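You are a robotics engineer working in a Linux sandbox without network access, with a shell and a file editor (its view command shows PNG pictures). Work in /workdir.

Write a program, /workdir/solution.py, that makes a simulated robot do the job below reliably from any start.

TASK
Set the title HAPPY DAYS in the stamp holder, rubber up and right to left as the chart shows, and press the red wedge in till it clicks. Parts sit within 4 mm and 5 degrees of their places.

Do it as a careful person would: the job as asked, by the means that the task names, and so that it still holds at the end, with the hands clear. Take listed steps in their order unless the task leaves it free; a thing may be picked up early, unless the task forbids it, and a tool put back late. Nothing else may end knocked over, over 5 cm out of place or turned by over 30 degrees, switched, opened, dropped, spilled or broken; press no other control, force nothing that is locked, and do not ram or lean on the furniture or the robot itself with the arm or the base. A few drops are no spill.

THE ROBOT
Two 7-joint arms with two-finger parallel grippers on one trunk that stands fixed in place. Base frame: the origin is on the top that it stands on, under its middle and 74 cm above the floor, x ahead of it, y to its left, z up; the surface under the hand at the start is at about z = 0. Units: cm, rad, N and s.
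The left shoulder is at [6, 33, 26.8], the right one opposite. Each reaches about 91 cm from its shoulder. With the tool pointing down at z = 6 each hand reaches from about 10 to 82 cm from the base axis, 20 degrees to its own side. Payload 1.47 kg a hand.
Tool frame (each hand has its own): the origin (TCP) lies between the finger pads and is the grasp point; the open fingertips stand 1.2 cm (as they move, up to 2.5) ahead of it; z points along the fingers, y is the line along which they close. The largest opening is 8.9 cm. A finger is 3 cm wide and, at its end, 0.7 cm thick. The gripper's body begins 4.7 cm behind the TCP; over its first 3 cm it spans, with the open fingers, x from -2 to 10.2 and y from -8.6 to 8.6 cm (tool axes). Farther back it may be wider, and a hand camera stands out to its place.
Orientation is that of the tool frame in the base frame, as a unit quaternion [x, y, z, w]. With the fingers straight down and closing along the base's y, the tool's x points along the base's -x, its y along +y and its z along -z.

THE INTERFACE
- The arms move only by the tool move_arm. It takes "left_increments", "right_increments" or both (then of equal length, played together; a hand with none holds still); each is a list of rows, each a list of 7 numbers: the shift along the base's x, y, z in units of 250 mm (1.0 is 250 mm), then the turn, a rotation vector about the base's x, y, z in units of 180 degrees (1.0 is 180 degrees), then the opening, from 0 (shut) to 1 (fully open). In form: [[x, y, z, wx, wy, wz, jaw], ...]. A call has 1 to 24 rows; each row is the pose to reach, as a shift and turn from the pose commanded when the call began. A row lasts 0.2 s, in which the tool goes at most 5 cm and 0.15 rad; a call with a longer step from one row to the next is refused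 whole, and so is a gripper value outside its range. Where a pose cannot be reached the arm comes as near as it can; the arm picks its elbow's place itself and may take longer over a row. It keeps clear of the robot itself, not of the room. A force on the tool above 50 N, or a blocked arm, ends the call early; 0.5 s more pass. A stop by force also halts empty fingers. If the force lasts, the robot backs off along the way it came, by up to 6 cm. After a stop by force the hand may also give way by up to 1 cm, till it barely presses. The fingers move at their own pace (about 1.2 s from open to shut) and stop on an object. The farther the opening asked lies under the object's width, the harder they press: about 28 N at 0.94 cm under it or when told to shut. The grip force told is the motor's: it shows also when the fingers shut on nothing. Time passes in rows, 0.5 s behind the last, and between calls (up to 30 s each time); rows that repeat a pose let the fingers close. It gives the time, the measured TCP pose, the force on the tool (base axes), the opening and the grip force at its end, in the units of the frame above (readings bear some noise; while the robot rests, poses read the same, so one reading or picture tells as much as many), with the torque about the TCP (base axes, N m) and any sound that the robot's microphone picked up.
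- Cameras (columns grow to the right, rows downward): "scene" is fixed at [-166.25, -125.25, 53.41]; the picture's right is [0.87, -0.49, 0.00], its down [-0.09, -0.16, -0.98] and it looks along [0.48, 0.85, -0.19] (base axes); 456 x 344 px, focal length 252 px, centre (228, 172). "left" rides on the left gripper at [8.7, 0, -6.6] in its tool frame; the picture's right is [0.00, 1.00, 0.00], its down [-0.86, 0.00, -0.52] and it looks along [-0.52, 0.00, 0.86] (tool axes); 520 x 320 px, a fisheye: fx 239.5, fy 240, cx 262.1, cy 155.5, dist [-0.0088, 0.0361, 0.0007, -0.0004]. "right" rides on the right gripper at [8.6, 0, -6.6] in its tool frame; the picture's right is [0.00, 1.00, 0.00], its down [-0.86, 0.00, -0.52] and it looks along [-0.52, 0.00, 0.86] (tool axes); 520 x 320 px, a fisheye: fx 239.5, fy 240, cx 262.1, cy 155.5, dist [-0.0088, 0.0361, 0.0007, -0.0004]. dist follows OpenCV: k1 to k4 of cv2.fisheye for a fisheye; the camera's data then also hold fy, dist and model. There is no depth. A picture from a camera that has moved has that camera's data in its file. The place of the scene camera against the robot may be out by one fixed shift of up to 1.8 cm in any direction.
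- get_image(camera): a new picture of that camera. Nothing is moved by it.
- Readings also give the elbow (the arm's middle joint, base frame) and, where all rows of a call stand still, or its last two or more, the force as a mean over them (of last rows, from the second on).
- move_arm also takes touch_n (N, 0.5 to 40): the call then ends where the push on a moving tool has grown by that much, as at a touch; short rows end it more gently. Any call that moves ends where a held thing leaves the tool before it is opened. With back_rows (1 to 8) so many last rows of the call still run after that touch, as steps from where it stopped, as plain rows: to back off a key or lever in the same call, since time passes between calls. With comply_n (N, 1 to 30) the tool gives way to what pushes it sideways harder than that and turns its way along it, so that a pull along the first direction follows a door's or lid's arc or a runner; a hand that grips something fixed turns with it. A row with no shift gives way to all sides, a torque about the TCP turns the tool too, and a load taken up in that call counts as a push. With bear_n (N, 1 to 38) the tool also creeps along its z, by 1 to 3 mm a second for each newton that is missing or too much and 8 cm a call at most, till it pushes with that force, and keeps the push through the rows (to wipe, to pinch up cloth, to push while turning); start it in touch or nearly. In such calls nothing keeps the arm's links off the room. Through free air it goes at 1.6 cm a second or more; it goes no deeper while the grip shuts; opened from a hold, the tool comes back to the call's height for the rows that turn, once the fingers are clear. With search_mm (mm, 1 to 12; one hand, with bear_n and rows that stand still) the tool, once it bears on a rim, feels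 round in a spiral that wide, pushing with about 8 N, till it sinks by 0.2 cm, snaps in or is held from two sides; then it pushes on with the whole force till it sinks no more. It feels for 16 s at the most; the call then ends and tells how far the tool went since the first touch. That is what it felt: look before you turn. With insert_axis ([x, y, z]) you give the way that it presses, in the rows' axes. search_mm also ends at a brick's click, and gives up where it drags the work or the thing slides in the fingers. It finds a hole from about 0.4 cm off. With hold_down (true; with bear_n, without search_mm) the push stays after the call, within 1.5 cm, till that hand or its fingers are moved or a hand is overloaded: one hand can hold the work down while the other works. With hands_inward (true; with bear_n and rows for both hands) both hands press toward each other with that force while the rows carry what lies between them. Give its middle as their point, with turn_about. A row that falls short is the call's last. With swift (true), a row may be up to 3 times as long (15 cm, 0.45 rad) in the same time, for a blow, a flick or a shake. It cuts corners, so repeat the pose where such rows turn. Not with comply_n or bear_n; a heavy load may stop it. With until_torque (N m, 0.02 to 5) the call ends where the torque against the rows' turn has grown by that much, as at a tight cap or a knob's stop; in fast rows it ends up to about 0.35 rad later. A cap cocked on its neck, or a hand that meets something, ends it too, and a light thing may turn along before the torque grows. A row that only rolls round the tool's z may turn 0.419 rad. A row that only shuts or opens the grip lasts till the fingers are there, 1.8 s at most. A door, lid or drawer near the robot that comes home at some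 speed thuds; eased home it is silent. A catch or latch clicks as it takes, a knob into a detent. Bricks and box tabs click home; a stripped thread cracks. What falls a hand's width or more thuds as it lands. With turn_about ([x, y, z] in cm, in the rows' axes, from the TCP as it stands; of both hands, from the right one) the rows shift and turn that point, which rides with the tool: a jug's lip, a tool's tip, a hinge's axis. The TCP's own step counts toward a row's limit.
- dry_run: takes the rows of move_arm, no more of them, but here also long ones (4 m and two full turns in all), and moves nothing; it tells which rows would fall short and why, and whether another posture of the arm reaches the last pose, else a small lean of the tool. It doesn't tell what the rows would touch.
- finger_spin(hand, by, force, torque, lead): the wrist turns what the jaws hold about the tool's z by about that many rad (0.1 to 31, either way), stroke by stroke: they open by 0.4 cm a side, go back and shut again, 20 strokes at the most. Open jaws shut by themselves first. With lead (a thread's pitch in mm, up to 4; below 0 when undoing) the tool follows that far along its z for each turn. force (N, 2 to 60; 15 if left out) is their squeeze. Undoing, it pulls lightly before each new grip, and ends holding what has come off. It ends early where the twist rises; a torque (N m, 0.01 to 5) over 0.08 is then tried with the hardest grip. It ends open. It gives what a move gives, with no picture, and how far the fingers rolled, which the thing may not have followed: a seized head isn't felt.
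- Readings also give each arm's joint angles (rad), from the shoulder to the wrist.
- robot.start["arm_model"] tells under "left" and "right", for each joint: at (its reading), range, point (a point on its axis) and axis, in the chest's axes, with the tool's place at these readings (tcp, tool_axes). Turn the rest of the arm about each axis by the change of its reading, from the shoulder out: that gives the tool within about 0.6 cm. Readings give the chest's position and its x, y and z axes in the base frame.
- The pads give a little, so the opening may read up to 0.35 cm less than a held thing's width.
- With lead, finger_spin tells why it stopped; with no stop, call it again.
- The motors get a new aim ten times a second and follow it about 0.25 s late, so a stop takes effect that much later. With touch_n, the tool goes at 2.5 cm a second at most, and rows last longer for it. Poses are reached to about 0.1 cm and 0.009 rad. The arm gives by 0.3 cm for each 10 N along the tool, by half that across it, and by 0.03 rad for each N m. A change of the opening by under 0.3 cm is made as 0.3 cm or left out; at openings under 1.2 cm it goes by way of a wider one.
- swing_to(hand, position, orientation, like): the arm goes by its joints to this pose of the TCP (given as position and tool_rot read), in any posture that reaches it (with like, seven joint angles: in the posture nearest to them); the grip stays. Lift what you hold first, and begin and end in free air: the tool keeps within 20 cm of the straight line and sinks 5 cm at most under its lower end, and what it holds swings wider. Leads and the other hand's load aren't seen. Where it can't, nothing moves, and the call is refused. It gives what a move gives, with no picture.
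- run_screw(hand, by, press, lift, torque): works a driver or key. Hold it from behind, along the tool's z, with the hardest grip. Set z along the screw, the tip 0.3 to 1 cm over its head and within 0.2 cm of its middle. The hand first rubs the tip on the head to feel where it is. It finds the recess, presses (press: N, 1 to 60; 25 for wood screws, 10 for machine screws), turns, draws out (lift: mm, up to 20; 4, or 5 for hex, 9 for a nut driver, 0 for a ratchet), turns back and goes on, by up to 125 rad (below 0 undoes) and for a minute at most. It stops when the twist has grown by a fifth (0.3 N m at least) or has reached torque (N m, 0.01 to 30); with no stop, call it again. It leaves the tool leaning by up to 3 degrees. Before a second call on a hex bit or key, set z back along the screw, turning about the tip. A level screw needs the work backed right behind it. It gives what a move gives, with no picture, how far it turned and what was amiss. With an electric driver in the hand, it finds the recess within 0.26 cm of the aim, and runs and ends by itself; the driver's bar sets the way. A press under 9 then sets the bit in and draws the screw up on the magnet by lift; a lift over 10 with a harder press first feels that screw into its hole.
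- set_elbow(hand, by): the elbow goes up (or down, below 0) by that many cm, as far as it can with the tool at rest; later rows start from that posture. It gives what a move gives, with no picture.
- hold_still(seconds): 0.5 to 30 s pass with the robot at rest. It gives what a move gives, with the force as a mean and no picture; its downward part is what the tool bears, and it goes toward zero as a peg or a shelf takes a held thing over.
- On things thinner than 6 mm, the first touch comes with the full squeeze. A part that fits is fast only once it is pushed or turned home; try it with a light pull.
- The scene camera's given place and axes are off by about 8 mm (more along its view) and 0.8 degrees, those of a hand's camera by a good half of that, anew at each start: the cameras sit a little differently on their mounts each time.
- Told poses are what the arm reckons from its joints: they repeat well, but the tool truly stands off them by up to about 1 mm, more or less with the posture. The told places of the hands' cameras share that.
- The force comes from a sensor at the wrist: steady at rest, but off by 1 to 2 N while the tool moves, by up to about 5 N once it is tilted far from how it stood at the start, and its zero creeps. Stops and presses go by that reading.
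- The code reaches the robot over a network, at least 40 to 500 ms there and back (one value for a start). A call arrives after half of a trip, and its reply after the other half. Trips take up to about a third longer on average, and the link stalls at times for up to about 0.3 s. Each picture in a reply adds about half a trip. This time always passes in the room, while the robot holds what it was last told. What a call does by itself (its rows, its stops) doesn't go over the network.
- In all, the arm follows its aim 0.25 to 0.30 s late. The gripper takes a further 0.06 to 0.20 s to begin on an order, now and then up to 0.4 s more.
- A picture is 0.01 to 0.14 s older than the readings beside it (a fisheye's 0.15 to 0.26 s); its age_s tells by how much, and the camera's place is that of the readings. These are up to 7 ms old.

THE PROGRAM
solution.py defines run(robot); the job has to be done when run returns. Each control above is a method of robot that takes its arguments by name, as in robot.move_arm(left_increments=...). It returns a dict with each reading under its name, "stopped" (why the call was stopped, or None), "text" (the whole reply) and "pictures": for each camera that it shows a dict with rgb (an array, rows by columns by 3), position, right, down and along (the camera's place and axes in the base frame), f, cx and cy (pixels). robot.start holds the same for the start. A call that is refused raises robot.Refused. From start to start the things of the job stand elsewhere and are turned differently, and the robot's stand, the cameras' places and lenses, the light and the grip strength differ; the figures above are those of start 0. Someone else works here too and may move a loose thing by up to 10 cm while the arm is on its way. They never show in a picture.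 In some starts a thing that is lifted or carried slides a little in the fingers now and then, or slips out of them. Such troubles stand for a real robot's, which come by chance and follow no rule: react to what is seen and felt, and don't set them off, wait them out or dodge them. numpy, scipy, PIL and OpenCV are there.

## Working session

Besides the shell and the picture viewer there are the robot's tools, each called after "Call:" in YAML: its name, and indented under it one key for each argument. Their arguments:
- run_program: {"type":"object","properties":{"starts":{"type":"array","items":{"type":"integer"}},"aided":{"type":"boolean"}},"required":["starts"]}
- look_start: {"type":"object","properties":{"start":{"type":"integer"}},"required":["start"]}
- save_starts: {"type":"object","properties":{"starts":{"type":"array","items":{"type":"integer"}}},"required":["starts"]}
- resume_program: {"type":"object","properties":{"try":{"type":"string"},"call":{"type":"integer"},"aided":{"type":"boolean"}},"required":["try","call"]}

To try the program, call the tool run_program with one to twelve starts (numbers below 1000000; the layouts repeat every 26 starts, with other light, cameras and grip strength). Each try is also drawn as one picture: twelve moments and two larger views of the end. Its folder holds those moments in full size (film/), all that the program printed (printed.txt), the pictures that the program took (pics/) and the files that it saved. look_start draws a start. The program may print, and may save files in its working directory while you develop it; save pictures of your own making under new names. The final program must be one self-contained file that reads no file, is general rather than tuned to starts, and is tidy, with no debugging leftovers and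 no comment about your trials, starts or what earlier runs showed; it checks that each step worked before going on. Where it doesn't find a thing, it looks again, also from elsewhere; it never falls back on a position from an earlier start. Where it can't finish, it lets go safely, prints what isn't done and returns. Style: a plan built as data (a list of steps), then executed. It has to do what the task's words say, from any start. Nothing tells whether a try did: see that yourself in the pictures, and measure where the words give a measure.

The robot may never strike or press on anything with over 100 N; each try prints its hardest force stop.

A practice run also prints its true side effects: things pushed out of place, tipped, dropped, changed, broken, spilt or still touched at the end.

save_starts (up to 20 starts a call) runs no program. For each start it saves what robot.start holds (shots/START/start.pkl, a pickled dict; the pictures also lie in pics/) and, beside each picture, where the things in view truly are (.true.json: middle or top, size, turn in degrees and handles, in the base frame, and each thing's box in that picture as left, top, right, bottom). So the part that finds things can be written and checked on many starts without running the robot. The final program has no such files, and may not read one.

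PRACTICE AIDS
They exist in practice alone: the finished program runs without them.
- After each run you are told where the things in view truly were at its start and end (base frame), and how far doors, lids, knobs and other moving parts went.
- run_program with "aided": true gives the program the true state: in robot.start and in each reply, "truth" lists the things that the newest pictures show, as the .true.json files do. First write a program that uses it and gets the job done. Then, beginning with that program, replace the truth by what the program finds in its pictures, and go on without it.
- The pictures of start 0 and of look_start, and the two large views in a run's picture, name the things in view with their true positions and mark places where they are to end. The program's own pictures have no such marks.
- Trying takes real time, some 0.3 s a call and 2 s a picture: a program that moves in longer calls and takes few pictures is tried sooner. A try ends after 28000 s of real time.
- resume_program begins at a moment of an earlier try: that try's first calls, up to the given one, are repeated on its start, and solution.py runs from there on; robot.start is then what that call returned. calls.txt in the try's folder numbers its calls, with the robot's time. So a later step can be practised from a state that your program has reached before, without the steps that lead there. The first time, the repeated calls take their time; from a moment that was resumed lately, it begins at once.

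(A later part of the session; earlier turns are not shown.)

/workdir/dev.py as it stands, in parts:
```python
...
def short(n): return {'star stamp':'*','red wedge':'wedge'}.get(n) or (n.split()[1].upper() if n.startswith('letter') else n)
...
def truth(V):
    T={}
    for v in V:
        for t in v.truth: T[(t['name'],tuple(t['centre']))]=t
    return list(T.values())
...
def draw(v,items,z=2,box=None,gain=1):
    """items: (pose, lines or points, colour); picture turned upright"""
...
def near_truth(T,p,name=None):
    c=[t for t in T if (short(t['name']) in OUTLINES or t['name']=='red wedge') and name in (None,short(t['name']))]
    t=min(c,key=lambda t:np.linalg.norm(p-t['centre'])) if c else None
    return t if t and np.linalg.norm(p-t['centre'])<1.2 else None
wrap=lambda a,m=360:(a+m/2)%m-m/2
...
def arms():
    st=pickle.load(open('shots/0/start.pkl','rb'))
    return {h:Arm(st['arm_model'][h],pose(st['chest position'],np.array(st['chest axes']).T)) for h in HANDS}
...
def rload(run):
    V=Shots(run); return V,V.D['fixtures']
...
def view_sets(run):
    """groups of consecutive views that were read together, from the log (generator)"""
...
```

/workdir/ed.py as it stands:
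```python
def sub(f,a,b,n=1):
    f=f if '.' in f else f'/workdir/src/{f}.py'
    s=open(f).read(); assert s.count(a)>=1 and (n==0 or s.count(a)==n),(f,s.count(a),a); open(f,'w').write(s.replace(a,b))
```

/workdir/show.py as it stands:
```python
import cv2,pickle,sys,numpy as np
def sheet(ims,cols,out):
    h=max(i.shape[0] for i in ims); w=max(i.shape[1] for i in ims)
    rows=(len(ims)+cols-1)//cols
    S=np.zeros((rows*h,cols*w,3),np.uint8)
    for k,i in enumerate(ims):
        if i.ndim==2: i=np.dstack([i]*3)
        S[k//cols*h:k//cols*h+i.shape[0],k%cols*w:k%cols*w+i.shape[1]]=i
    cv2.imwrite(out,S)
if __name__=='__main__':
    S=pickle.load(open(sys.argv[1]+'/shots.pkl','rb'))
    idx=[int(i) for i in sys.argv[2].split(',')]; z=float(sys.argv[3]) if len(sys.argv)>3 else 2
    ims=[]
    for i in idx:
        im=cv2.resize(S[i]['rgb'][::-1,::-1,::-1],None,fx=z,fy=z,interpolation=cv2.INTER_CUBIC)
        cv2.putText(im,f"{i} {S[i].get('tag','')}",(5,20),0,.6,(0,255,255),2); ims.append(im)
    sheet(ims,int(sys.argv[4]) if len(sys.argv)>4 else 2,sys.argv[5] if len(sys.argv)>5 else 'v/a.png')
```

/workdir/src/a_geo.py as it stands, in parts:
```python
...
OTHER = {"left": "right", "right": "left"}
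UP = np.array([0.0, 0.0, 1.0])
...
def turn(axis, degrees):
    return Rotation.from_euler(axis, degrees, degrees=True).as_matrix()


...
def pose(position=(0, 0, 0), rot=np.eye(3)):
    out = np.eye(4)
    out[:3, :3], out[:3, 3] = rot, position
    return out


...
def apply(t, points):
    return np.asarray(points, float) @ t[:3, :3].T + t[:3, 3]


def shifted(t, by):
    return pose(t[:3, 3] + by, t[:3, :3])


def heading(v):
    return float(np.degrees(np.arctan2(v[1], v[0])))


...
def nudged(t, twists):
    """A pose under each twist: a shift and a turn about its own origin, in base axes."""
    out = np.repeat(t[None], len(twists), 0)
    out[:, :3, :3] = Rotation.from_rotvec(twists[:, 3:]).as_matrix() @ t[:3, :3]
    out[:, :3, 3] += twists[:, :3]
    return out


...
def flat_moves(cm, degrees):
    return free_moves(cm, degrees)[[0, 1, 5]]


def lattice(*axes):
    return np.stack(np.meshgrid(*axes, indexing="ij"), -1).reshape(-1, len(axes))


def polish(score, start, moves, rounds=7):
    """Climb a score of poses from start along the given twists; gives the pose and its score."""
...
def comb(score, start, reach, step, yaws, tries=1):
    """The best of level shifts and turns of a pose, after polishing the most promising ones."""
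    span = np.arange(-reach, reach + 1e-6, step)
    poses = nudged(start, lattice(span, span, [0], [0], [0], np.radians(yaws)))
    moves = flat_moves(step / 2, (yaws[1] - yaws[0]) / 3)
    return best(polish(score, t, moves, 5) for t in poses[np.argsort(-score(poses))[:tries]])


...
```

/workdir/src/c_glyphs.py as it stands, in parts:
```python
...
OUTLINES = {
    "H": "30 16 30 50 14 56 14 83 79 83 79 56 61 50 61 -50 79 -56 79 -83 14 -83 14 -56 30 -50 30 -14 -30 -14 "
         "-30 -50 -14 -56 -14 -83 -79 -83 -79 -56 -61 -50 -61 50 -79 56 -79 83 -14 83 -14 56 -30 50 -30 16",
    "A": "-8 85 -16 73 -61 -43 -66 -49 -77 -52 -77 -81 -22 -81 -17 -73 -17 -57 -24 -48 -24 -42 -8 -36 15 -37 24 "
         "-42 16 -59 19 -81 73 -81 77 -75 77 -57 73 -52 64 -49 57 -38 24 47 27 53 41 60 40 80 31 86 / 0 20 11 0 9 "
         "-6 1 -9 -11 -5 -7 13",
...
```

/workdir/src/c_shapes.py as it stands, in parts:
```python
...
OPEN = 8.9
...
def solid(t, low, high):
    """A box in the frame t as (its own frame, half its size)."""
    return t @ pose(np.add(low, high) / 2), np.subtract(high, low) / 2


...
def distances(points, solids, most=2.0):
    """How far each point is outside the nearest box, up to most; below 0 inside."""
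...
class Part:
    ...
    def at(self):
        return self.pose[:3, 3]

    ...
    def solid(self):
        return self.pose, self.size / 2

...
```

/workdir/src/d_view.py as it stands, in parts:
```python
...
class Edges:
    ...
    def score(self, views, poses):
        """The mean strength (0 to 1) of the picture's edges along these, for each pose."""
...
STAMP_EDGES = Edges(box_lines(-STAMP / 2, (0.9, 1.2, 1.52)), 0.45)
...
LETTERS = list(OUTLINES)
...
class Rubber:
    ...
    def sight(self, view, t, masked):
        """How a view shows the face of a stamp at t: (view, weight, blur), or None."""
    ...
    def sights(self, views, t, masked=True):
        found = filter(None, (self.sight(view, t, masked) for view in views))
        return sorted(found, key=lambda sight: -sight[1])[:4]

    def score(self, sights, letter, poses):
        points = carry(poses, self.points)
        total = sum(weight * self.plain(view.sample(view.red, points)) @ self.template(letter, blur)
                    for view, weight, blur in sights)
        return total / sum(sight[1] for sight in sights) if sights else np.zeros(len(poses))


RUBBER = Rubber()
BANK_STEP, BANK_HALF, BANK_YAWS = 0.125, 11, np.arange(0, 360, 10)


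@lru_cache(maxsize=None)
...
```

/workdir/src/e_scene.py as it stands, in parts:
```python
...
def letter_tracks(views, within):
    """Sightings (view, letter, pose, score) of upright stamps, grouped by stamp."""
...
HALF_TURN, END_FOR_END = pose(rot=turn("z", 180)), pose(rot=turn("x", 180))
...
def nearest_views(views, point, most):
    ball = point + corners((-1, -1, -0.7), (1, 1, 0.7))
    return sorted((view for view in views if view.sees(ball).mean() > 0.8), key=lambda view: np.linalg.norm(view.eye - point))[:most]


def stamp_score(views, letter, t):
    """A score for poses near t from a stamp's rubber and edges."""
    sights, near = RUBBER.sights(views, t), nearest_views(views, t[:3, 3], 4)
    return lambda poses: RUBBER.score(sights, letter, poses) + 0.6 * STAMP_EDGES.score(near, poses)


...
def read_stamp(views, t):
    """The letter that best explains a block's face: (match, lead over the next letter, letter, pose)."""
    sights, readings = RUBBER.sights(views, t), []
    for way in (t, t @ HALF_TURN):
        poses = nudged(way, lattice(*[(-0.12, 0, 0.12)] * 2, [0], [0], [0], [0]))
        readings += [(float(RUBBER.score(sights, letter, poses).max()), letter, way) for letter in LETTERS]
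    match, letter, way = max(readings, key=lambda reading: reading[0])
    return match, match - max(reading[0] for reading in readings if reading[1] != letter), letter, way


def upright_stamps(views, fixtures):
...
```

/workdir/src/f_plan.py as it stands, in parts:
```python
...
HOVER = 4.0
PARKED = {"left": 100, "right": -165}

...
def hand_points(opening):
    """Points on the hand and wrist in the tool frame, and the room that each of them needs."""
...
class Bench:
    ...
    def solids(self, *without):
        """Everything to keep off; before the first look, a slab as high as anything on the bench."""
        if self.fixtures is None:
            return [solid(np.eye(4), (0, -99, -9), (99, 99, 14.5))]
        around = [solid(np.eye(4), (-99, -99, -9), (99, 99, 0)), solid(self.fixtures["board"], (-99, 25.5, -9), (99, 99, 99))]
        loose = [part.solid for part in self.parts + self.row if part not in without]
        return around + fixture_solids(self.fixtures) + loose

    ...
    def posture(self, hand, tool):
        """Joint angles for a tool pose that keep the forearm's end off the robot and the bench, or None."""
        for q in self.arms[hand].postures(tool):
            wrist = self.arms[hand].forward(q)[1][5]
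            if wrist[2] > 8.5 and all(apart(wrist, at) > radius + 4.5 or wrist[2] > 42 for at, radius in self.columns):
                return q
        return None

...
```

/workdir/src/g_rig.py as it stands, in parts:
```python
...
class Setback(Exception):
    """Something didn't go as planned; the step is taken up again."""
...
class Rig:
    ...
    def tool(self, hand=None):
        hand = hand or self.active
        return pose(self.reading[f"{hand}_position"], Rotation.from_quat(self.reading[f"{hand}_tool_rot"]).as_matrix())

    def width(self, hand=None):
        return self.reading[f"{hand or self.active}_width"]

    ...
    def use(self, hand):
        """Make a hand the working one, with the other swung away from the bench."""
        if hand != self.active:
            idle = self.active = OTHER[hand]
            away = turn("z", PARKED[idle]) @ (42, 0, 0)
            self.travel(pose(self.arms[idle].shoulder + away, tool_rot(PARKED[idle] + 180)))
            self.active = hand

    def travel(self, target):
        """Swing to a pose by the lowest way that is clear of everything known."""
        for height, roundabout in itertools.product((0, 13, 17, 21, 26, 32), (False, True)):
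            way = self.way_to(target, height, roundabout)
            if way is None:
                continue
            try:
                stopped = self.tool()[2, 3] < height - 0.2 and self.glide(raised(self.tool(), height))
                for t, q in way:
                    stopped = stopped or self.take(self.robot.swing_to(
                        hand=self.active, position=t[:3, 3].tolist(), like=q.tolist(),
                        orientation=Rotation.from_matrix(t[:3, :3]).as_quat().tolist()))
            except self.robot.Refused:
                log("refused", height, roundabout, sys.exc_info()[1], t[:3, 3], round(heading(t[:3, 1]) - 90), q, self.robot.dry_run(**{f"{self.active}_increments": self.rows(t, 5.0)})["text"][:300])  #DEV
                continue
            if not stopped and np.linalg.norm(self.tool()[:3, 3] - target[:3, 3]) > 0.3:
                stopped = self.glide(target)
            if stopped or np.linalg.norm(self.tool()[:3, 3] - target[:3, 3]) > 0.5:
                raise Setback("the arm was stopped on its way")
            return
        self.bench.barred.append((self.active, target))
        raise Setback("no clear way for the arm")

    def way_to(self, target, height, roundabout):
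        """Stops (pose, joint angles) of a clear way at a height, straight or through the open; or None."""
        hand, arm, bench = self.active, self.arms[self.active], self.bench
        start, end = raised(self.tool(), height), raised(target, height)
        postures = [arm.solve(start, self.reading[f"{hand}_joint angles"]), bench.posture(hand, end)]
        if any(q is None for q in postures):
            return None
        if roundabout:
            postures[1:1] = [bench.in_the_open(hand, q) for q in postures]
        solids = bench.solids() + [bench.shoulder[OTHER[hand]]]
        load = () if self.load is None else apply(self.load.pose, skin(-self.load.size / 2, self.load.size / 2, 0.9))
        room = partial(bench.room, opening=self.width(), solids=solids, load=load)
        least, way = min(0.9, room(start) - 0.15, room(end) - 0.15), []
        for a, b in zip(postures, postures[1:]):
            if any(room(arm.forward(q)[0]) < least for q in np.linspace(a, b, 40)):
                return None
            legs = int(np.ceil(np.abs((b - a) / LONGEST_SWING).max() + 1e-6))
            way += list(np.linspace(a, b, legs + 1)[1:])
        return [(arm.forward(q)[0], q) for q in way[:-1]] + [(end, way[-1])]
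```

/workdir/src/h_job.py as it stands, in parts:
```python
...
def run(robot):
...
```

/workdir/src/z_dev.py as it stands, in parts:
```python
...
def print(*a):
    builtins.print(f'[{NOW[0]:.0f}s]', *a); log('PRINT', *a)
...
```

```bash
cd /workdir && cat > t33.py <<'E'
from dev import *
V,F=rload('016_start9')
T=pose((24.52,-13,3.05),turn('z',-86))
ims=[draw(V[k],[],z=1.5) for k in (16,17,27,28)]
cv2.imwrite('o.png',np.vstack([np.hstack(ims[:2]),np.hstack(ims[2:])]))
for ks in ((16,17),(27,28)):
    vs=[V[k] for k in ks]
    for tr in letter_tracks(vs,0.9): print(ks,[(h[1],h[2][:3,3].round(1).tolist(),round(h[3],2)) for h in tr])
    print('edge',STAMP_EDGES.score(nearest_views(vs,T[:3,3]+UP,4),T[None]),read_stamp(vs,T)[:3])
E
python3 t33.py
```

```text
(16, 17) [('S', [23.0, -21.1, 2.7], 0.97)]
(16, 17) [('P', [32.7, -18.2, 2.7], 0.96)]
(16, 17) [('O', [32.6, -23.8, 2.7], 0.96)]
(16, 17) [('D', [35.1, -13.1, 2.7], 0.94)]
(16, 17) [('R', [39.9, -15.6, 2.7], 0.93)]
(16, 17) [('H', [24.4, -12.5, 2.7], 0.93), ('H', [24.6, -13.5, 2.7], 0.93)]
edge [0.38] (0.6687987543764388, 0.11406347507134829, 'H')
(27, 28) [('S', [23.2, -21.4, 2.7], 0.98)]
(27, 28) [('P', [32.7, -18.4, 2.7], 0.97)]
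(27, 28) [('O', [32.7, -24.0, 2.7], 0.97)]
(27, 28) [('R', [39.9, -15.8, 2.7], 0.94)]
(27, 28) [('H', [24.5, -13.3, 2.7], 0.92), ('H', [24.5, -12.7, 2.7], 0.91)]
(27, 28) [('D', [35.0, -12.3, 2.7], 0.91), ('D', [35.0, -12.9, 2.7], 0.9)]
edge [0.42] (0.8566565265036848, 0.22454523750386068, 'H')
```

View /workdir/o.png

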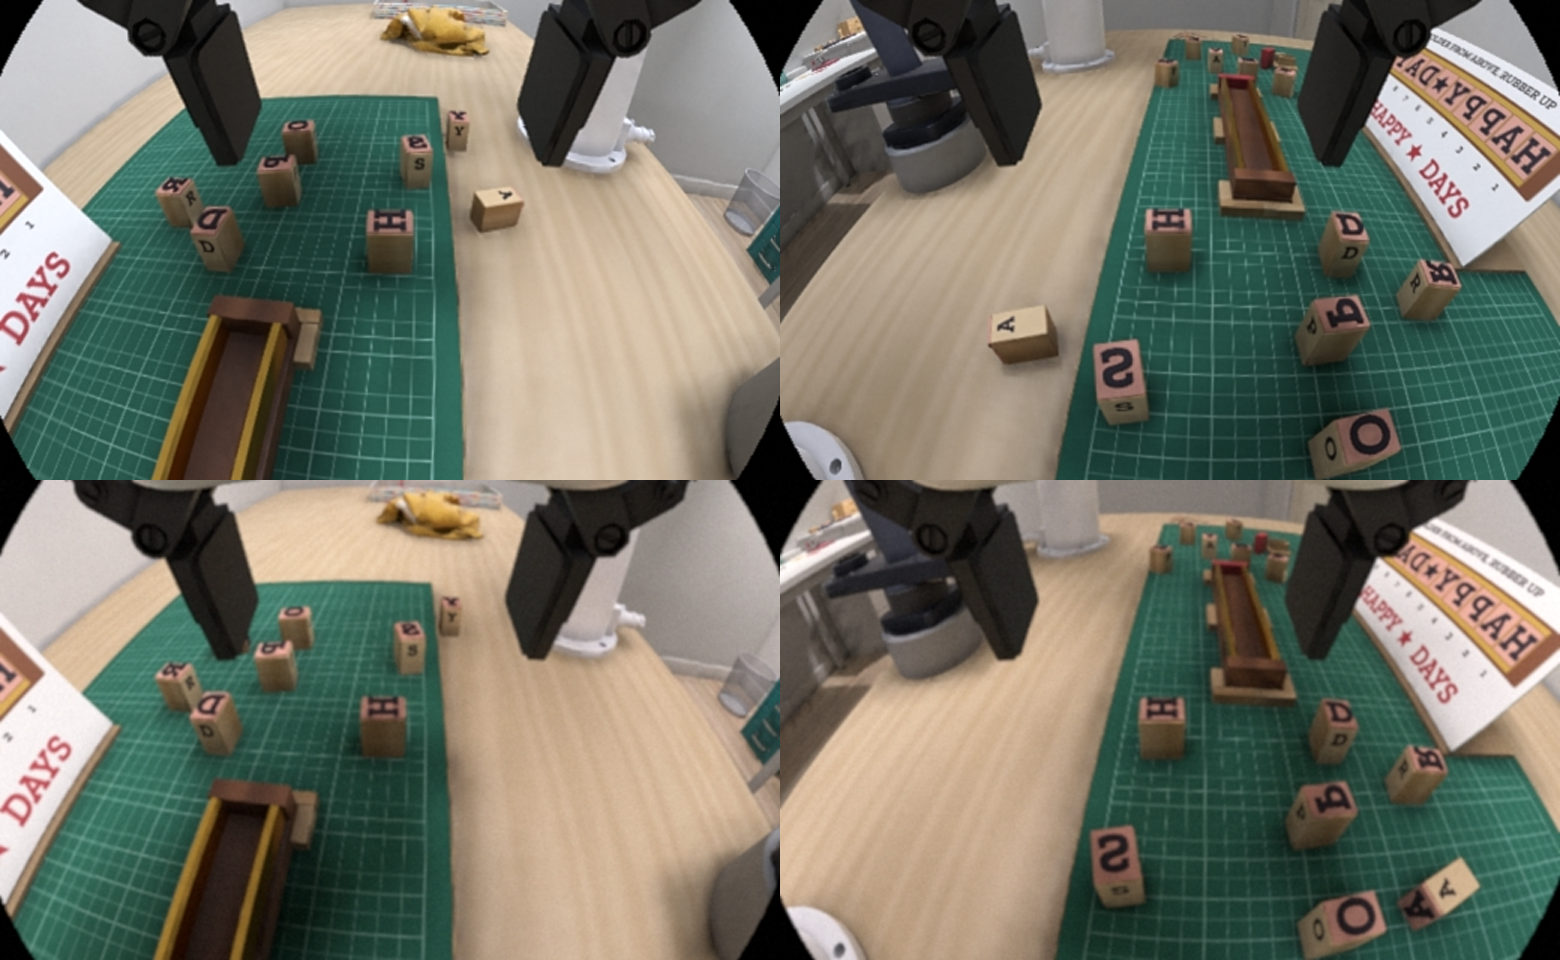

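```bash
cd /workdir && sed -n 80,140p dev.py; cat t10.py; cat ed.py; cat src/a_geo.py | sed -n 1,170p; ls runs
```

```text
            R=turn('z',t['yaw']); z=np.mean(t['foot_top_z'])
            if t['tilt']>45:
                h=t['foot_top_z'][1]-t['foot_top_z'][0]
                R=R@(turn('x',90) if h>2.1 else turn('y',90))
                if R[0,2]*end>0: R=turn('z',180)@R
            b.parts.append(Part(n,pose((*t['centre'][:2],z),R)))
    return b
class Shots:
    """lazy list of the views of a run (new-style run.pkl)"""
    def __init__(s,run): s.D=pickle.load(open(f'runs/{run}/run.pkl','rb')); s.S=s.D['shots']
    def __len__(s): return len(s.S)
    def __getitem__(s,k):
        if isinstance(k,slice): return [s[i] for i in range(len(s))[k]]
        p=dict(s.S[k]); p['rgb']=cv2.imdecode(p['png'],cv2.IMREAD_COLOR)
        v=View(p,p['hand'],p['tcp'],p['width'],s.D['mounts'].get(p['hand'])); v.tag=p['tag']; v.truth=p.get('truth') or []; v.p=p; v.k=k
        if s.D['fixtures']: v.screens=fixture_solids(s.D['fixtures'])[:1]
        return v
def rload(run):
    V=Shots(run); return V,V.D['fixtures']
def parts_at(v): return [Part(*q[:4]) for q in v.p['parts']]
def row_at(v): return [Part(*q) for q in v.p['row']]
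def view_sets(run):
    """groups of consecutive views that were read together, from the log (generator)"""
    import re
    V,F=rload(run); out=[]
    for l in open(f'runs/{run}/log.txt'):
        m=re.match(r'\[\d+s #(\d+)\] (bench|noted)',l)
        if m:
            k=j=int(m[1])
            while j>0 and V.S[j-1]['tag']==V.S[k]['tag'] and (not out or j-1>out[-1][1]): j-=1
            out.append((j,k))
    return (V[j:k+1] for j,k in out),F
from dev import *
for r in ALL:
    V,F=scene(r); ov=[v for v in V if v.tag=='ov']; T=truth(V); out=[]
    for p in upright_stamps(ov,F):
        t=near_truth(T,p.at,p.name)
        out.append(p.name+('' if p.checked else '~')+('?' if t is None else '!' if abs(wrap(t['yaw']-heading(p.pose[:3,0])))>6 else ''))
    print(r,' '.join(sorted(out)))
def sub(f,a,b,n=1):
    f=f if '.' in f else f'/workdir/src/{f}.py'
    s=open(f).read(); assert s.count(a)>=1 and (n==0 or s.count(a)==n),(f,s.count(a),a); open(f,'w').write(s.replace(a,b))
import contextlib
import itertools
from collections import Counter
from dataclasses import dataclass
from functools import cached_property, lru_cache, partial

import cv2
import numpy as np
from scipy import ndimage
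from scipy.optimize import least_squares
from scipy.spatial.transform import Rotation

TITLE = "HAPPY*DAYS"
ROW = (*TITLE, "wedge")
HANDS = ("left", "right")
OTHER = {"left": "right", "right": "left"}
UP = np.array([0.0, 0.0, 1.0])


# ---------------------------------------------------------------- geometry

def turn(axis, degrees):
    return Rotation.from_euler(axis, degrees, degrees=True).as_matrix()


def rotvec(w):
    return cv2.Rodrigues(np.asarray(w, float))[0]


def angle_of(rot):
    return Rotation.from_matrix(rot).as_rotvec()


def pose(position=(0, 0, 0), rot=np.eye(3)):
    out = np.eye(4)
    out[:3, :3], out[:3, 3] = rot, position
    return out


def inv(t):
    return pose(-t[:3, :3].T @ t[:3, 3], t[:3, :3].T)


def apply(t, points):
    return np.asarray(points, float) @ t[:3, :3].T + t[:3, 3]


def shifted(t, by):
    return pose(t[:3, 3] + by, t[:3, :3])


def heading(v):
    return float(np.degrees(np.arctan2(v[1], v[0])))


def unit(v):
    return v / np.maximum(np.linalg.norm(v, axis=-1, keepdims=True), 1e-12)


def tool_rot(yaw, pitch=0.0):
    """Fingers down, the camera looking toward yaw; pitch raises the camera's side."""
    return turn("z", yaw) @ np.diag([-1.0, 1.0, -1.0]) @ turn("y", pitch)


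def tipped_up(rot, side):
    """A turn tipped by the least angle that makes one of its own directions point up."""
    now = rot @ side
    return rotvec(unit(np.cross(now, UP)) * np.arccos(np.clip(now[2], -1, 1))) @ rot


def squared(rot):
    axis = np.abs(rot[2]).argmax()
    return tipped_up(rot, np.eye(3)[axis] * np.sign(rot[2, axis]))


def corners(low, high):
    return np.array(list(itertools.product(*zip(low, high))), float)


def carry(poses, points):
    """Points (n, 3) under each of the poses (k, 4, 4): (k, n, 3)."""
    return points @ poses[:, :3, :3].transpose(0, 2, 1) + poses[:, None, :3, 3]


def nudged(t, twists):
    """A pose under each twist: a shift and a turn about its own origin, in base axes."""
    out = np.repeat(t[None], len(twists), 0)
    out[:, :3, :3] = Rotation.from_rotvec(twists[:, 3:]).as_matrix() @ t[:3, :3]
    out[:, :3, 3] += twists[:, :3]
    return out


def free_moves(cm, degrees):
    return np.diag([cm] * 3 + [np.radians(degrees)] * 3)


def flat_moves(cm, degrees):
    return free_moves(cm, degrees)[[0, 1, 5]]


def lattice(*axes):
    return np.stack(np.meshgrid(*axes, indexing="ij"), -1).reshape(-1, len(axes))


def polish(score, start, moves, rounds=7):
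    """Climb a score of poses from start along the given twists; gives the pose and its score."""
    n = len(moves)
    probes = lattice(*[(0.0, -1.0, 1.0)] * n)
    probes = probes[np.abs(probes).sum(1) <= 2]
    i, j = np.triu_indices(n)
    solver = np.linalg.pinv(np.c_[probes, probes[:, i] * probes[:, j], np.ones(len(probes))])
    here, size, best = start, 1.0, (start, -np.inf)
    for _ in range(rounds):
        poses = nudged(here, size * probes @ moves)
        values = score(poses)
        top = int(np.argmax(values))
        if values[top] > best[1]:
            best = poses[top], float(values[top])
        terms = solver @ values
        curve = np.zeros((n, n))
        curve[i, j] = terms[n:-1]
        curve += curve.T
        here = best[0]
        if np.linalg.eigvalsh(curve)[-1] < -1e-9 and values[top] >= best[1]:
            step = -np.linalg.solve(curve, terms[:n])
            length = np.abs(step).max()
            here = nudged(poses[0], (size * step * min(1.0, 2.0 / (length + 1e-9)) @ moves)[None])[0]
            size *= 0.5 if length < 1 else 1.0
        elif top == 0 or values[top] < best[1]:
            size *= 0.5
        if size < 0.1:
            break
    return best


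def best(fits):
    return max(fits, key=lambda fit: fit[1], default=(None, -np.inf))


def comb(score, start, reach, step, yaws, tries=1):
    """The best of level shifts and turns of a pose, after polishing the most promising ones."""
    span = np.arange(-reach, reach + 1e-6, step)
    poses = nudged(start, lattice(span, span, [0], [0], [0], np.radians(yaws)))
    moves = flat_moves(step / 2, (yaws[1] - yaws[0]) / 3)
    return best(polish(score, t, moves, 5) for t in poses[np.argsort(-score(poses))[:tries]])


def apart(a, b):
    """The level distance between two points."""
    return float(np.hypot(a[0] - b[0], a[1] - b[1]))


def pierced(eye, points, frame, half):
    """Which lines of sight from an eye to points pass through a box."""
    back = inv(frame)
    start = apply(back, eye)
    run = apply(back, points) - start + 1e-9
    a, b = (-half - start) / run, (half - start) / run
    return np.maximum(np.minimum(a, b).max(-1), 0) < np.minimum(np.maximum(a, b).min(-1), 1)


def solve(misses, start, step=0.01):
    """Least squares that shrugs off outliers."""
    def slopes(x):
        here = misses(x)
        return np.array([(misses(x + d) - here) / step for d in np.eye(len(x)) * step]).T

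    rough = least_squares(misses, start, slopes, loss="soft_l1", max_nfev=15).x
    return least_squares(misses, rough, slopes, loss="cauchy", max_nfev=15).x

002_start1
004_start0
005_start17
005_start21
006_start0
007_start1
008_start1
009_start44
010_start70
011_start70
012_start70
013_start10
013_start13
013_start15
013_start16
013_start2
013_start22
013_start25
013_start4
013_start5
013_start6
013_start7
013_start9
014_start1
014_start17
014_start7
015_start0
015_start17
015_start21
015_start22
015_start4
015_start7
016_start0
016_start10
016_start13
016_start17
016_start4
016_start5
016_start7
016_start9
017_start5
```

```bash
cd /workdir && cat > t34.py <<'E'
import os; os.environ['OMP_NUM_THREADS']='1'
from dev import *
from multiprocessing import Pool
def one(run):
    out=[]
    sets,F=view_sets(run)
    for vs in sets:
        T=[t for t in truth(vs) if short(t['name']) in ('H','S') and t['tilt']<3]
        for t in T:
            L=short(t['name']); t0=pose((*t['centre'][:2],t['foot_top_z'][0]+1.65),turn('z',t['yaw']))
            S=RUBBER.sights(vs,t0)
            if not S or t0[2,3]>3.5: continue
            t1=polish(stamp_score(vs,L,t0),t0,flat_moves(0.06,3),4)[0]
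            ways=(t1,t1@HALF_TURN)
            j=[polish(partial(RUBBER.score,S,L),w,flat_moves(0.04,2))[1] for w in ways]
            per=np.array([[comb(partial(RUBBER.score,[s],L),w,0.24,0.08,(-3.,0.,3.))[1] for w in ways] for s in S])
            w=np.array([s[1] for s in S]); p=w@per/w.sum()
            out.append((L,vs[0].tag[:4],run[1:],vs[0].k,len(S),round(w.max()),round(j[0],2),round(j[0]-j[1],3),round(p[0],2),round(p[0]-p[1],3),(per[:,0]-per[:,1]).round(3).tolist()))
    return out
if __name__=='__main__':
    R=[r[5:] for r in sorted(glob.glob('runs/01[456]_*'))]
    with Pool(2) as p: res=sum(p.map(one,R),[])
    pickle.dump(res,open('cache/t34.pkl','wb'))
    for r in sorted(res):
        if r[0]=='H' or min(r[7],r[9])<0.03: print(*r)
E
time python3 t34.py
```

```text
H over 14_start1 0 4 102 0.89 0.0 0.97 0.001 [0.0, -0.0, 0.002, -0.0]
H over 14_start17 0 4 89 0.92 0.002 0.92 0.002 [0.004, 0.001, -0.0, 0.001]
H over 14_start7 0 4 62 0.94 0.002 0.95 0.001 [0.001, 0.001, 0.004, 0.001]
H over 15_start0 0 4 65 0.9 0.003 0.92 0.003 [0.002, 0.001, 0.004, 0.003]
H over 15_start17 0 4 89 0.91 0.002 0.92 0.001 [0.002, 0.003, 0.0, -0.0]
H over 15_start21 0 4 70 0.92 0.003 0.95 0.002 [0.003, 0.002, 0.003, 0.002]
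H over 15_start21 12 4 108 0.86 0.002 0.97 0.002 [0.002, 0.002, 0.003, 0.001]
H over 15_start22 0 4 107 0.95 0.001 0.97 0.001 [0.001, 0.002, 0.001, -0.0]
H over 15_start4 0 4 98 0.91 0.002 0.97 0.002 [0.002, 0.003, -0.0, 0.004]
H over 15_start7 0 4 62 0.94 0.001 0.95 0.001 [-0.0, 0.0, 0.004, 0.001]
H over 16_start0 0 4 65 0.9 0.002 0.93 0.002 [0.002, 0.0, 0.0, 0.004]
H over 16_start0 12 4 88 0.92 0.0 0.95 0.0 [0.001, -0.0, 0.0, -0.0]
H over 16_start10 0 4 93 0.93 0.001 0.95 0.001 [0.001, 0.002, 0.0, 0.001]
H over 16_start13 0 4 84 0.86 0.002 0.91 0.002 [0.003, 0.0, 0.004, 0.0]
H over 16_start17 0 4 89 0.88 0.001 0.92 0.001 [0.003, 0.002, 0.001, -0.001]
H over 16_start4 0 4 98 0.9 0.002 0.97 0.002 [0.002, 0.003, -0.0, 0.003]
H over 16_start5 0 4 103 0.96 0.003 0.97 0.002 [0.002, 0.003, 0.002, 0.002]
H over 16_start7 0 4 62 0.91 0.002 0.95 0.002 [0.001, 0.001, 0.005, 0.0]
H over 16_start9 0 4 102 0.94 0.002 0.96 0.002 [0.002, 0.002, 0.001, 0.002]
H view 14_start17 12 2 109 0.9 0.002 0.95 0.001 [0.002, -0.0]
H view 14_start17 16 2 151 0.95 0.001 0.97 0.001 [-0.0, 0.002]
H view 14_start7 12 2 123 0.87 0.001 0.94 0.001 [0.0, 0.002]
H view 14_start7 16 2 124 0.83 0.001 0.94 0.0 [-0.001, 0.002]
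H view 14_start7 20 2 124 0.82 0.001 0.92 0.002 [-0.0, 0.004]
H view 14_start7 24 2 125 0.89 0.002 0.94 0.001 [0.002, -0.0]
H view 14_start7 28 2 124 0.87 0.001 0.94 -0.001 [-0.002, 0.001]
H view 14_start7 32 2 124 0.87 0.0 0.93 0.001 [0.004, -0.002]
H view 14_start7 36 2 125 0.86 0.002 0.92 0.002 [-0.0, 0.003]
H view 15_start0 12 2 96 0.81 0.001 0.93 0.001 [0.002, -0.001]
H view 15_start0 15 3 83 0.88 0.0 0.92 0.001 [0.0, 0.0, 0.004]
H view 15_start0 18 2 97 0.81 0.001 0.93 0.002 [0.002, 0.001]
H view 15_start17 12 2 111 0.91 0.002 0.94 0.002 [0.003, 0.002]
H view 15_start21 24 2 104 0.76 0.003 0.94 0.002 [0.004, -0.0]
H view 15_start22 12 2 140 0.95 0.001 0.95 0.001 [0.002, 0.001]
H view 15_start4 12 2 115 0.83 0.001 0.94 0.002 [0.002, 0.001]
H view 15_start4 15 2 97 0.84 0.003 0.91 0.002 [0.003, -0.0]
H view 15_start4 18 2 97 0.81 0.002 0.9 0.001 [0.002, -0.001]
H view 15_start4 21 2 95 0.77 0.001 0.89 0.001 [0.002, -0.001]
H view 15_start4 24 2 95 0.83 0.002 0.94 0.002 [0.002, 0.001]
H view 15_start4 28 2 95 0.82 0.003 0.92 0.002 [0.003, 0.0]
H view 15_start7 12 2 123 0.83 0.002 0.91 0.001 [0.0, 0.002]
H view 16_start0 22 2 105 0.78 0.001 0.93 0.002 [0.001, 0.003]
H view 16_start0 26 2 104 0.86 0.001 0.93 0.001 [0.0, 0.002]
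H view 16_start10 12 2 105 0.85 0.001 0.93 0.002 [-0.001, 0.005]
H view 16_start13 12 2 105 0.84 0.0 0.93 0.001 [0.003, -0.001]
H view 16_start17 12 2 110 0.89 0.001 0.95 0.001 [-0.001, 0.004]
H view 16_start4 12 2 115 0.92 0.0 0.94 0.0 [0.001, -0.001]
H view 16_start4 16 2 115 0.82 0.001 0.93 0.001 [0.002, 0.001]
H view 16_start5 12 2 142 0.92 0.002 0.94 0.002 [0.003, 0.002]
H view 16_start7 12 2 121 0.7 0.002 0.91 0.001 [0.002, -0.001]
H view 16_start9 12 2 136 0.78 0.001 0.95 0.001 [0.003, -0.001]
H view 16_start9 16 2 112 0.68 0.002 0.93 0.001 [0.003, -0.0]
H view 16_start9 18 3 341 0.82 0.002 0.97 0.002 [0.002, 0.003, 0.003]
H view 16_start9 21 2 112 0.66 0.001 0.92 0.001 [0.002, 0.0]
H view 16_start9 24 3 135 0.93 0.002 0.96 0.002 [0.002, 0.002, 0.001]
H view 16_start9 27 2 104 0.86 0.003 0.91 0.002 [0.005, 0.0]
S over 14_start17 0 4 82 0.97 0.029 0.98 0.029 [0.033, 0.029, 0.025, 0.028]
S over 15_start21 12 4 73 0.96 0.024 0.98 0.026 [0.025, 0.022, 0.037, 0.024]
S over 15_start4 0 4 66 0.91 0.026 0.98 0.029 [0.028, 0.038, 0.023, 0.023]
S over 15_start4 64 4 65 0.91 0.025 0.99 0.033 [0.037, 0.028, 0.038, 0.024]
S over 15_start4 78 4 66 0.9 0.027 0.99 0.03 [0.024, 0.041, 0.022, 0.03]
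S over 15_start4 95 4 65 0.89 0.024 0.99 0.031 [0.033, 0.03, 0.032, 0.028]
S over 15_start4 109 4 66 0.95 0.024 0.98 0.024 [0.03, 0.03, 0.024, 0.006]
S over 15_start4 123 4 65 0.91 0.026 0.99 0.034 [0.031, 0.031, 0.041, 0.038]
S over 15_start4 137 4 66 0.87 0.023 0.98 0.025 [0.028, 0.023, 0.021, 0.03]
S over 16_start17 0 4 81 0.97 0.029 0.98 0.029 [0.029, 0.033, 0.024, 0.03]
S over 16_start4 0 4 66 0.96 0.029 0.98 0.03 [0.031, 0.038, 0.024, 0.021]
S view 15_start0 58 1 29 0.96 0.021 0.96 0.021 [0.021]
S view 15_start4 90 3 58 0.87 0.028 0.95 0.023 [0.023, 0.025, 0.022]
S view 16_start13 50 2 22 0.81 0.01 0.87 0.008 [0.01, 0.005]
S view 16_start13 53 2 73 0.88 0.027 0.91 0.032 [0.039, 0.014]
S view 16_start13 63 1 20 0.81 0.006 0.81 0.005 [0.005]
S view 16_start9 56 1 35 0.92 0.02 0.92 0.02 [0.02]
real	0m7.902s
user	0m14.241s
sys	0m0.500s
```

```bash
cd /workdir && cat src/c_shapes.py; cat t27.py; grep -n "shoulder\b\|shoulder\[" src/[a-h]_*.py | cut -c1-170
```

```text
# ------------------------------------------------------------ known shapes
# A thing's own frame: x along the row toward its start, y toward the letters' heads, z up.
# Parts have their origin in the middle, fixtures on the mat under their middle.

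STAMP = np.array([1.8, 2.4, 3.3])
WEDGE = np.array([1.2, 2.3, 3.1])
WEDGE_PROFILE = ((0.3, -1.52), (0.55, -0.4), (0.55, 1.52), (-0.55, 1.52), (-0.55, -0.4), (-0.3, -1.52))
FACE_Z = 1.6
MAT_Z, FLOOR_Z, RAIL_Z = 1.4, 2.55, 4.0
CHANNEL_HALF = np.array([9.75, 1.28])

OPEN = 8.9
PAD_HALF = 1.5
CAMERA_AT = np.array([8.65, 0.0, -6.6])
CAMERA_ALONG = np.array([-0.517, 0.0, 0.856])


def both_sides(axis, *boxes):
    """Boxes (low, high) together with their mirror images along an axis."""
    flip = np.where(np.arange(3) == axis, -1, 1)
    return [np.sort(np.multiply(box, sign), 0) for sign in (1, flip) for box in boxes]


FIXTURES = {
    "board": [((-42, -16.5, -MAT_Z), (42, 16.5, 0))],
    "holder": both_sides(0, ((9.75, -2.05, 0), (10.95, 2.05, 2.6)), ((8.9, -2.9, 0), (11.8, 2.9, 0.9)))
    + both_sides(1, ((-9.75, 1.3, 0), (9.75, 1.78, 2.6)), ((-2, 2.1, 0), (2, 2.9, 0.9)))
    + [((-9.75, -1.3, 0), (9.75, 1.3, FLOOR_Z - MAT_Z))],
    "chart": [((-16, -4.2, 0), (16, 4.2, 0.5))],
    "stand": [((-2, -1.8, 0), (2, 1.8, 0.4))] + both_sides(0, ((0.65, -1.4, 0), (1.25, 1.4, 1.8))),
}
CHART_CARD = pose((0, 0.09, 6.55), turn("x", 60.5)), np.array([16, 6.95, 0.2])


def tip_ahead(opening):
    """How far the fingertips stand ahead of the TCP: they ride on links 5.5 cm long."""
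    return float(np.sqrt(5.5 ** 2 - (opening / 2 - 0.9) ** 2) - 3.0)


def finger_boxes(opening):
    """Tip, blade, knuckle and link of both fingers as (low, high) corners in the tool frame."""
    pad, tip = opening / 2, tip_ahead(opening)
    return both_sides(1, ((-1.5, pad, tip - 0.8), (1.5, pad + 0.72, tip)),
                      ((-1.6, pad, tip - 4.0), (1.6, pad + 1.4, tip - 0.8)),
                      ((-1.7, pad, tip - 5.4), (1.7, pad + 2.4, tip - 4.0)),
                      ((-1.9, 1.0, tip - 8.5), (1.9, pad + 3.8, tip - 5.4)))


def solid(t, low, high):
    """A box in the frame t as (its own frame, half its size)."""
    return t @ pose(np.add(low, high) / 2), np.subtract(high, low) / 2


def fixture_solids(fixtures):
    card = fixtures["chart"] @ CHART_CARD[0], CHART_CARD[1]
    return [card] + [solid(t, *box) for name, t in fixtures.items() for box in FIXTURES[name]]


def distances(points, solids, most=2.0):
    """How far each point is outside the nearest box, up to most; below 0 inside."""
    out = np.full(len(points), most)
    low, high = points.min(0) - most, points.max(0) + most
    for frame, half in solids:
        reach = np.abs(frame[:3, :3]) @ half
        if (frame[:3, 3] + reach > low).all() and (frame[:3, 3] - reach < high).all():
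            beyond = np.abs(frame[:3, :3].T @ (points - frame[:3, 3]).T) - half[:, None]
            out = np.minimum(out, np.sqrt((np.maximum(beyond, 0) ** 2).sum(0)) + np.minimum(beyond.max(0), 0))
    return out


@dataclass(eq=False)
class Part:
    """A stamp, named by its letter or "?", or the wedge."""

    name: str
    pose: np.ndarray
    sure: bool = True  # it is known which end is its top
    checked: bool = False  # it has been seen well enough to be gripped

    @property
    def size(self):
        return WEDGE if self.name == "wedge" else STAMP

    @property
    def at(self):
        return self.pose[:3, 3]

    @property
    def solid(self):
        return self.pose, self.size / 2

    @property
    def corners(self):
        return apply(self.pose, corners(-self.size / 2, self.size / 2))

    @property
    def upright(self):
        return self.pose[2, 2] > 0.85
from dev import *
from multiprocessing import Pool
def job(run):
    S,F=view_sets(run); out=[]
    for V in S:
        T=truth(V); ov=V[0].tag=='overview'
        if ov: area=Plan((2,-64),(60,64),.2); c=None
        else:
            v=V[0]; d=v.camera[:3,2]; c=v.eye+d*(2-v.eye[2])/d[2]; area=Plan(c-7,c+7,.2)
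        row=row_at(V[0]); known=thinned([(0,p) for p in find_wedge(V,F,area)+upright_stamps(V,F)],row)+row
        LAST.clear(); found=fallen_stamps(V,F,known,area)
        ly=[t for t in T if short(t['name']) in OUTLINES and t['tilt']>30 and (ov or apart(t['centre'],c)<5)]
        for t in ly:
            f=[q for q in LAST.get('fall',[]) if np.linalg.norm(q[0][:3,3]-t['centre'])<.4]
            ok=[p for p in found if np.linalg.norm(p.at-t['centre'])<.4]
            out.append(('T',run[4:],V[-1].k,len(V),short(t['name']),*(np.round(f[0][1:6],2).tolist() if f else ['-']),ok[0].name+str(int(ok[0].sure))+('R' if ok[0].pose[0,2]<0 else 'F') if ok else 'MISS'))
        for q in LAST.get('fall',[]):
            if q[1]>.2 and q[2]>.07 and not any(np.linalg.norm(q[0][:3,3]-t['centre'])<1.6 for t in T if short(t['name']) in OUTLINES) and thinned([(0,Part('?',q[0]))],known):
                out.append(('F',run[4:],V[-1].k,len(V),apply(inv(F['board']),q[0][:3,3]).round(1).tolist(),*np.round(q[1:6],2).tolist(),'KEPT' if any(np.linalg.norm(p.at-q[0][:3,3])<.5 for p in found) else ''))
    return out
if __name__=='__main__':
    runs=[d[5:] for a in sys.argv[1:] for d in sorted(glob.glob(f'runs/{a}*'))]
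    with Pool(2) as P: R=sum(P.map(job,runs),[])
    print(' | '.join(' '.join(map(str,r[1:])) for r in R if r[0]=='T').replace('start','s'))
    Fa=sorted([r for r in R if r[0]=='F'],key=lambda r:-r[5]-r[6]); print(len(Fa),'false',sum(r[-1]=='KEPT' for r in Fa),'kept')
    print(' | '.join(' '.join(map(str,r[1:])) for r in Fa[:14]).replace('start','s'))
src/b_kin.py:16:        self.shoulder = self.points[0]
src/b_kin.py:47:        swing = heading(wrist - self.shoulder) - heading(self.forward(seed)[0][:3, 3] - self.shoulder)
src/f_plan.py:103:        self.columns = [(arm.shoulder[:2], BASE_RADIUS) for arm in arms.values()] + [(np.zeros(2), MAST_RADIUS)]
src/f_plan.py:104:        self.shoulder = {hand: solid(pose(arm.shoulder, turn("z", PARKED[hand] + 100)), (0, -5, -6), (12, 5, 6))
src/f_plan.py:139:        reach = apart(tool[:3, 3] - 24 * tool[:3, 2], self.arms[hand].shoulder)
src/f_plan.py:146:        return all(distances(apply(t, hand_points(OPEN)[0]), [self.shoulder[OTHER[hand]]]).min() > 0.6
src/f_plan.py:222:        """A posture like q, but with the hand upright on a ring about the shoulder where it can swing and turn."""
src/f_plan.py:225:        ring = [arm.shoulder + turn("z", angle) @ (35, 0, 0) for angle in range(-165, 166, 5)]
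src/f_plan.py:227:        tool = pose((*at[:2], max(now[2], 21)), tool_rot(heading(arm.shoulder - at)))
src/g_rig.py:86:            self.travel(pose(self.arms[idle].shoulder + away, tool_rot(PARKED[idle] + 180)))
src/g_rig.py:121:        solids = bench.solids() + [bench.shoulder[OTHER[hand]]]
```

```bash
cd /workdir && grep -E "refused|PICK Y" runs/016_start10/log.txt | cut -c1-230 | head -5
python3 - <<'E'
from ed import sub
sub('f_plan','PARKED = {"left": 100, "right": -165}','PARKED = {"left": 155, "right": -155}')
sub('f_plan','''        self.shoulder = {hand: solid(pose(arm.shoulder, turn("z", PARKED[hand] + 100)), (0, -5, -6), (12, 5, 6))
                         for hand, arm in arms.items()}
''','')
sub('f_plan','''        return all(distances(apply(t, hand_points(OPEN)[0]), [self.shoulder[OTHER[hand]]]).min() > 0.6
                   and self.posture(hand, t) is not None for t in (tool, shifted(tool, HOVER * UP)))''','''        return all(self.posture(hand, t) is not None for t in (tool, shifted(tool, HOVER * UP)))''')
sub('g_rig','''        solids = bench.solids() + [bench.shoulder[OTHER[hand]]]
''','')
sub('g_rig','solids=solids, load=load)','solids=bench.solids(), load=load)')
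sub('g_rig','@ (42, 0, 0)','@ (54, 0, 0)')
sub('g_rig','''            if stopped or np.linalg.norm(self.tool()[:3, 3] - target[:3, 3]) > 0.5:
                raise Setback("the arm was stopped on its way")
            return
''','''            if self.load and self.width() < 0.8:
                raise Setback("it slipped out of the fingers")
            if not stopped and np.linalg.norm(self.tool()[:3, 3] - target[:3, 3]) < 0.5:
                return
            break
''')
sub('d_view','''        return total / sum(sight[1] for sight in sights) if sights else np.zeros(len(poses))
''','''        return total / sum(sight[1] for sight in sights) if sights else np.zeros(len(poses))

    def match(self, sights, letter, poses):
        """The score where each view takes the pose that suits it, since views never agree exactly."""
        total = sum(sight[1] * self.score([sight], letter, poses).max() for sight in sights)
        return float(total / sum(sight[1] for sight in sights)) if sights else 0.0
''')
sub('e_scene','''        poses = nudged(way, lattice(*[(-0.12, 0, 0.12)] * 2, [0], [0], [0], [0]))
        readings += [(float(RUBBER.score(sights, letter, poses).max()), letter, way) for letter in LETTERS]''','''        poses = nudged(way, lattice(*[np.linspace(-0.2, 0.2, 5)] * 2, [0], [0], [0], [0]))
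        readings += [(RUBBER.match(sights, letter, poses), letter, way) for letter in LETTERS]''')
E
cat > t35.py <<'E'
import os; os.environ['OMP_NUM_THREADS']='1'
from dev import *
from multiprocessing import Pool
def job(run):
    S,F=view_sets(run); out=[]; n=0
    for V in S:
        T=truth(V)
        P=upright_stamps(V,F); n+=len(P)
        for p in P:
            t=near_truth(T,p.at,p.name)
            if t is None: 
                o=near_truth(T,p.at); out.append(f'#{V[0].k} FALSE {p.name} {p.at.round(1)} {o and short(o["name"])}')
            elif p.checked and abs(wrap(t['yaw']-heading(p.pose[:3,0])))>6: out.append(f'#{V[0].k} YAW {p.name} {wrap(t["yaw"]-heading(p.pose[:3,0])):.0f}')
            elif np.linalg.norm(p.at-t['centre'])>0.4: out.append(f'#{V[0].k} OFF {p.name} {(p.at-t["centre"]).round(1)}')
        if V[0].tag=='overview':
            for t in T:
                if short(t['name']) in OUTLINES and t['tilt']<5 and t['centre'][2]<4 and not any(np.linalg.norm(p.at-t['centre'])<.6 for p in P): out.append(f'#{V[0].k} MISS {t["name"]} {t["centre"]}')
    return run,n,out
if __name__=='__main__':
    runs=[d[5:] for a in sys.argv[1:] for d in sorted(glob.glob(f'runs/{a}*'))]
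    with Pool(2) as P:
        for r in P.map(job,runs): print(*r)
E
python3 t35.py 015 016 | cut -c1-420; OMP_NUM_THREADS=1 python3 t27.py 016 | cut -c1-2500
```

```text
[214s #26] PICK Y right [27.53 27.8   3.05] w 2.4 open 3.6 pitch 0 goal [25.5 -3.   4.2]
[362s #38] PICK Y left [ 20.63 -34.98   3.05] w 1.8 open 3.0 pitch 0 goal [ 33.6 -31.9   3. ]
[367s #38] refused 0 False it found no way there; nothing moved [ 20.63 -34.98   9.7 ] -160 [ 1.36  0.97  0.    0.96 -0.    1.21  1.72] left hand would fall short: row 6, 7 (row 6: the arm would meet the other arm; short by 0.4 cm
[373s #38] refused 0 True it found no way there; nothing moved [ 20.63 -34.98   9.7 ] -160 [ 1.36  0.97  0.    0.96 -0.    1.21  1.72] left hand would fall short: row 5, 6 (row 5: the arm would meet the other arm; short by 0.4 cm 
[373s #38] refused 13 False it found no way there; nothing moved [ 20.63 -34.98  13.  ] -160 [ 1.36  0.95  0.    0.9  -0.    1.29  1.72] left hand would fall short: row 5, 6 (row 5: the arm would meet the other arm; short by 0.5 c
015_start0 40 []
015_start17 75 []
015_start21 66 []
015_start22 30 ['#45 YAW O -180']
015_start4 148 ['#76 YAW O -179', '#107 YAW O -179', '#135 YAW O -180']
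015_start7 125 ['#109 YAW O -177']
016_start0 47 ['#66 YAW * 71']
016_start10 37 []
016_start13 55 ['#43 YAW O -179', '#46 FALSE P [31.6 -4.7  3. ] None', '#53 FALSE * [ 23.5 -19.7   3. ] S', '#71 FALSE P [31.8 -5.5  3. ] None']
016_start17 25 ['#45 FALSE P [26.4 -7.5  3. ] None']
016_start4 43 ['#46 YAW O 180']
016_start5 31 []
016_start7 53 []
016_start9 58 ['#24 YAW O 180']
s10 11 12 S 0.41 0.17 0.01 0.38 1.0 ?1R | s10 47 2 S 0.47 0.23 0.01 0.46 0.0 ?1R | s10 51 3 S 0.59 0.31 0.02 0.73 0.0 S1R | s13 11 12 Y 0.47 0.17 0.03 0.43 0.0 ?0R | s13 44 2 Y 0.48 0.23 0.04 0.46 0.0 ?1R | s13 48 3 Y 0.55 0.26 0.03 0.75 0.0 Y1R | s13 55 3 Y 0.58 0.23 0.01 0.67 0.0 Y1F | s13 60 3 Y 0.59 0.28 0.01 0.71 0.0 Y1R | s4 11 12 Y 0.42 0.17 0.03 0.45 0.0 ?0R | s4 47 2 Y 0.37 0.19 0.04 0.38 0.0 ?0R | s4 51 3 Y 0.6 0.3 0.03 0.75 0.0 Y1R | s5 11 12 A 0.48 0.2 0.03 0.48 0.0 ?1R | s5 45 3 A 0.47 0.26 0.03 0.45 0.0 ?1R | s7 11 12 P 0.43 0.17 0.03 0.37 2.0 ?0R | s7 11 12 S 0.42 0.16 0.01 0.47 0.0 ?1R | s7 25 3 P 0.37 0.19 0.03 0.38 0.0 P1R | s7 30 3 P 0.52 0.26 0.03 0.7 0.0 P1R | s7 59 3 S 0.44 0.21 0.02 0.45 0.0 ?1R | s7 63 3 S 0.54 0.24 0.01 0.61 0.0 S1R | s9 11 12 A 0.45 0.19 0.01 0.44 1.0 ?1R | s9 20 3 A 0.5 0.21 0.02 0.52 0.0 ?1R | s9 53 3 A 0.56 0.26 0.01 0.72 0.0 A1R
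33 false 0 kept
s0 21 10 [-8.2, -6.4, 2.1] 0.52 0.14 0.09 0.38 0.0  | s0 21 10 [-8.9, -6.3, 2.8] 0.46 0.16 0.15 0.37 1.0  | s0 21 10 [8.4, -6.3, 2.8] 0.49 0.1 0.35 0.35 2.0  | s5 11 12 [8.1, -6.5, 2.1] 0.44 0.13 0.07 0.38 2.0  | s7 11 12 [-8.2, -6.5, 2.0] 0.45 0.12 0.08 0.45 1.0  | s0 11 12 [-8.1, -6.5, 2.1] 0.46 0.1 0.07 0.43 0.0  | s13 11 12 [-8.2, -6.5, 2.0] 0.43 0.09 0.08 0.43 1.0  | s0 11 12 [-8.6, -6.8, 2.8] 0.42 0.08 0.19 0.33 1.0  | s10 11 12 [-8.3, -6.5, 2.1] 0.42 0.07 0.1 0.42 0.0  | s5 11 12 [-8.2, -6.7, 2.8] 0.39 0.1 0.13 0.33 5.0  | s9 11 12 [8.0, -6.6, 2.1] 0.41 0.08 0.05 0.4 2.0  | s17 11 12 [-8.2, -6.5, 2.0] 0.4 0.08 0.08 0.44 0.0  | s17 11 12 [7.9, -6.5, 2.8] 0.41 0.07 0.1 0.33 2.0  | s17 13 2 [-26.7, 3.0, 1.2] 0.36 0.09 0.4 0.27 1.0 
```

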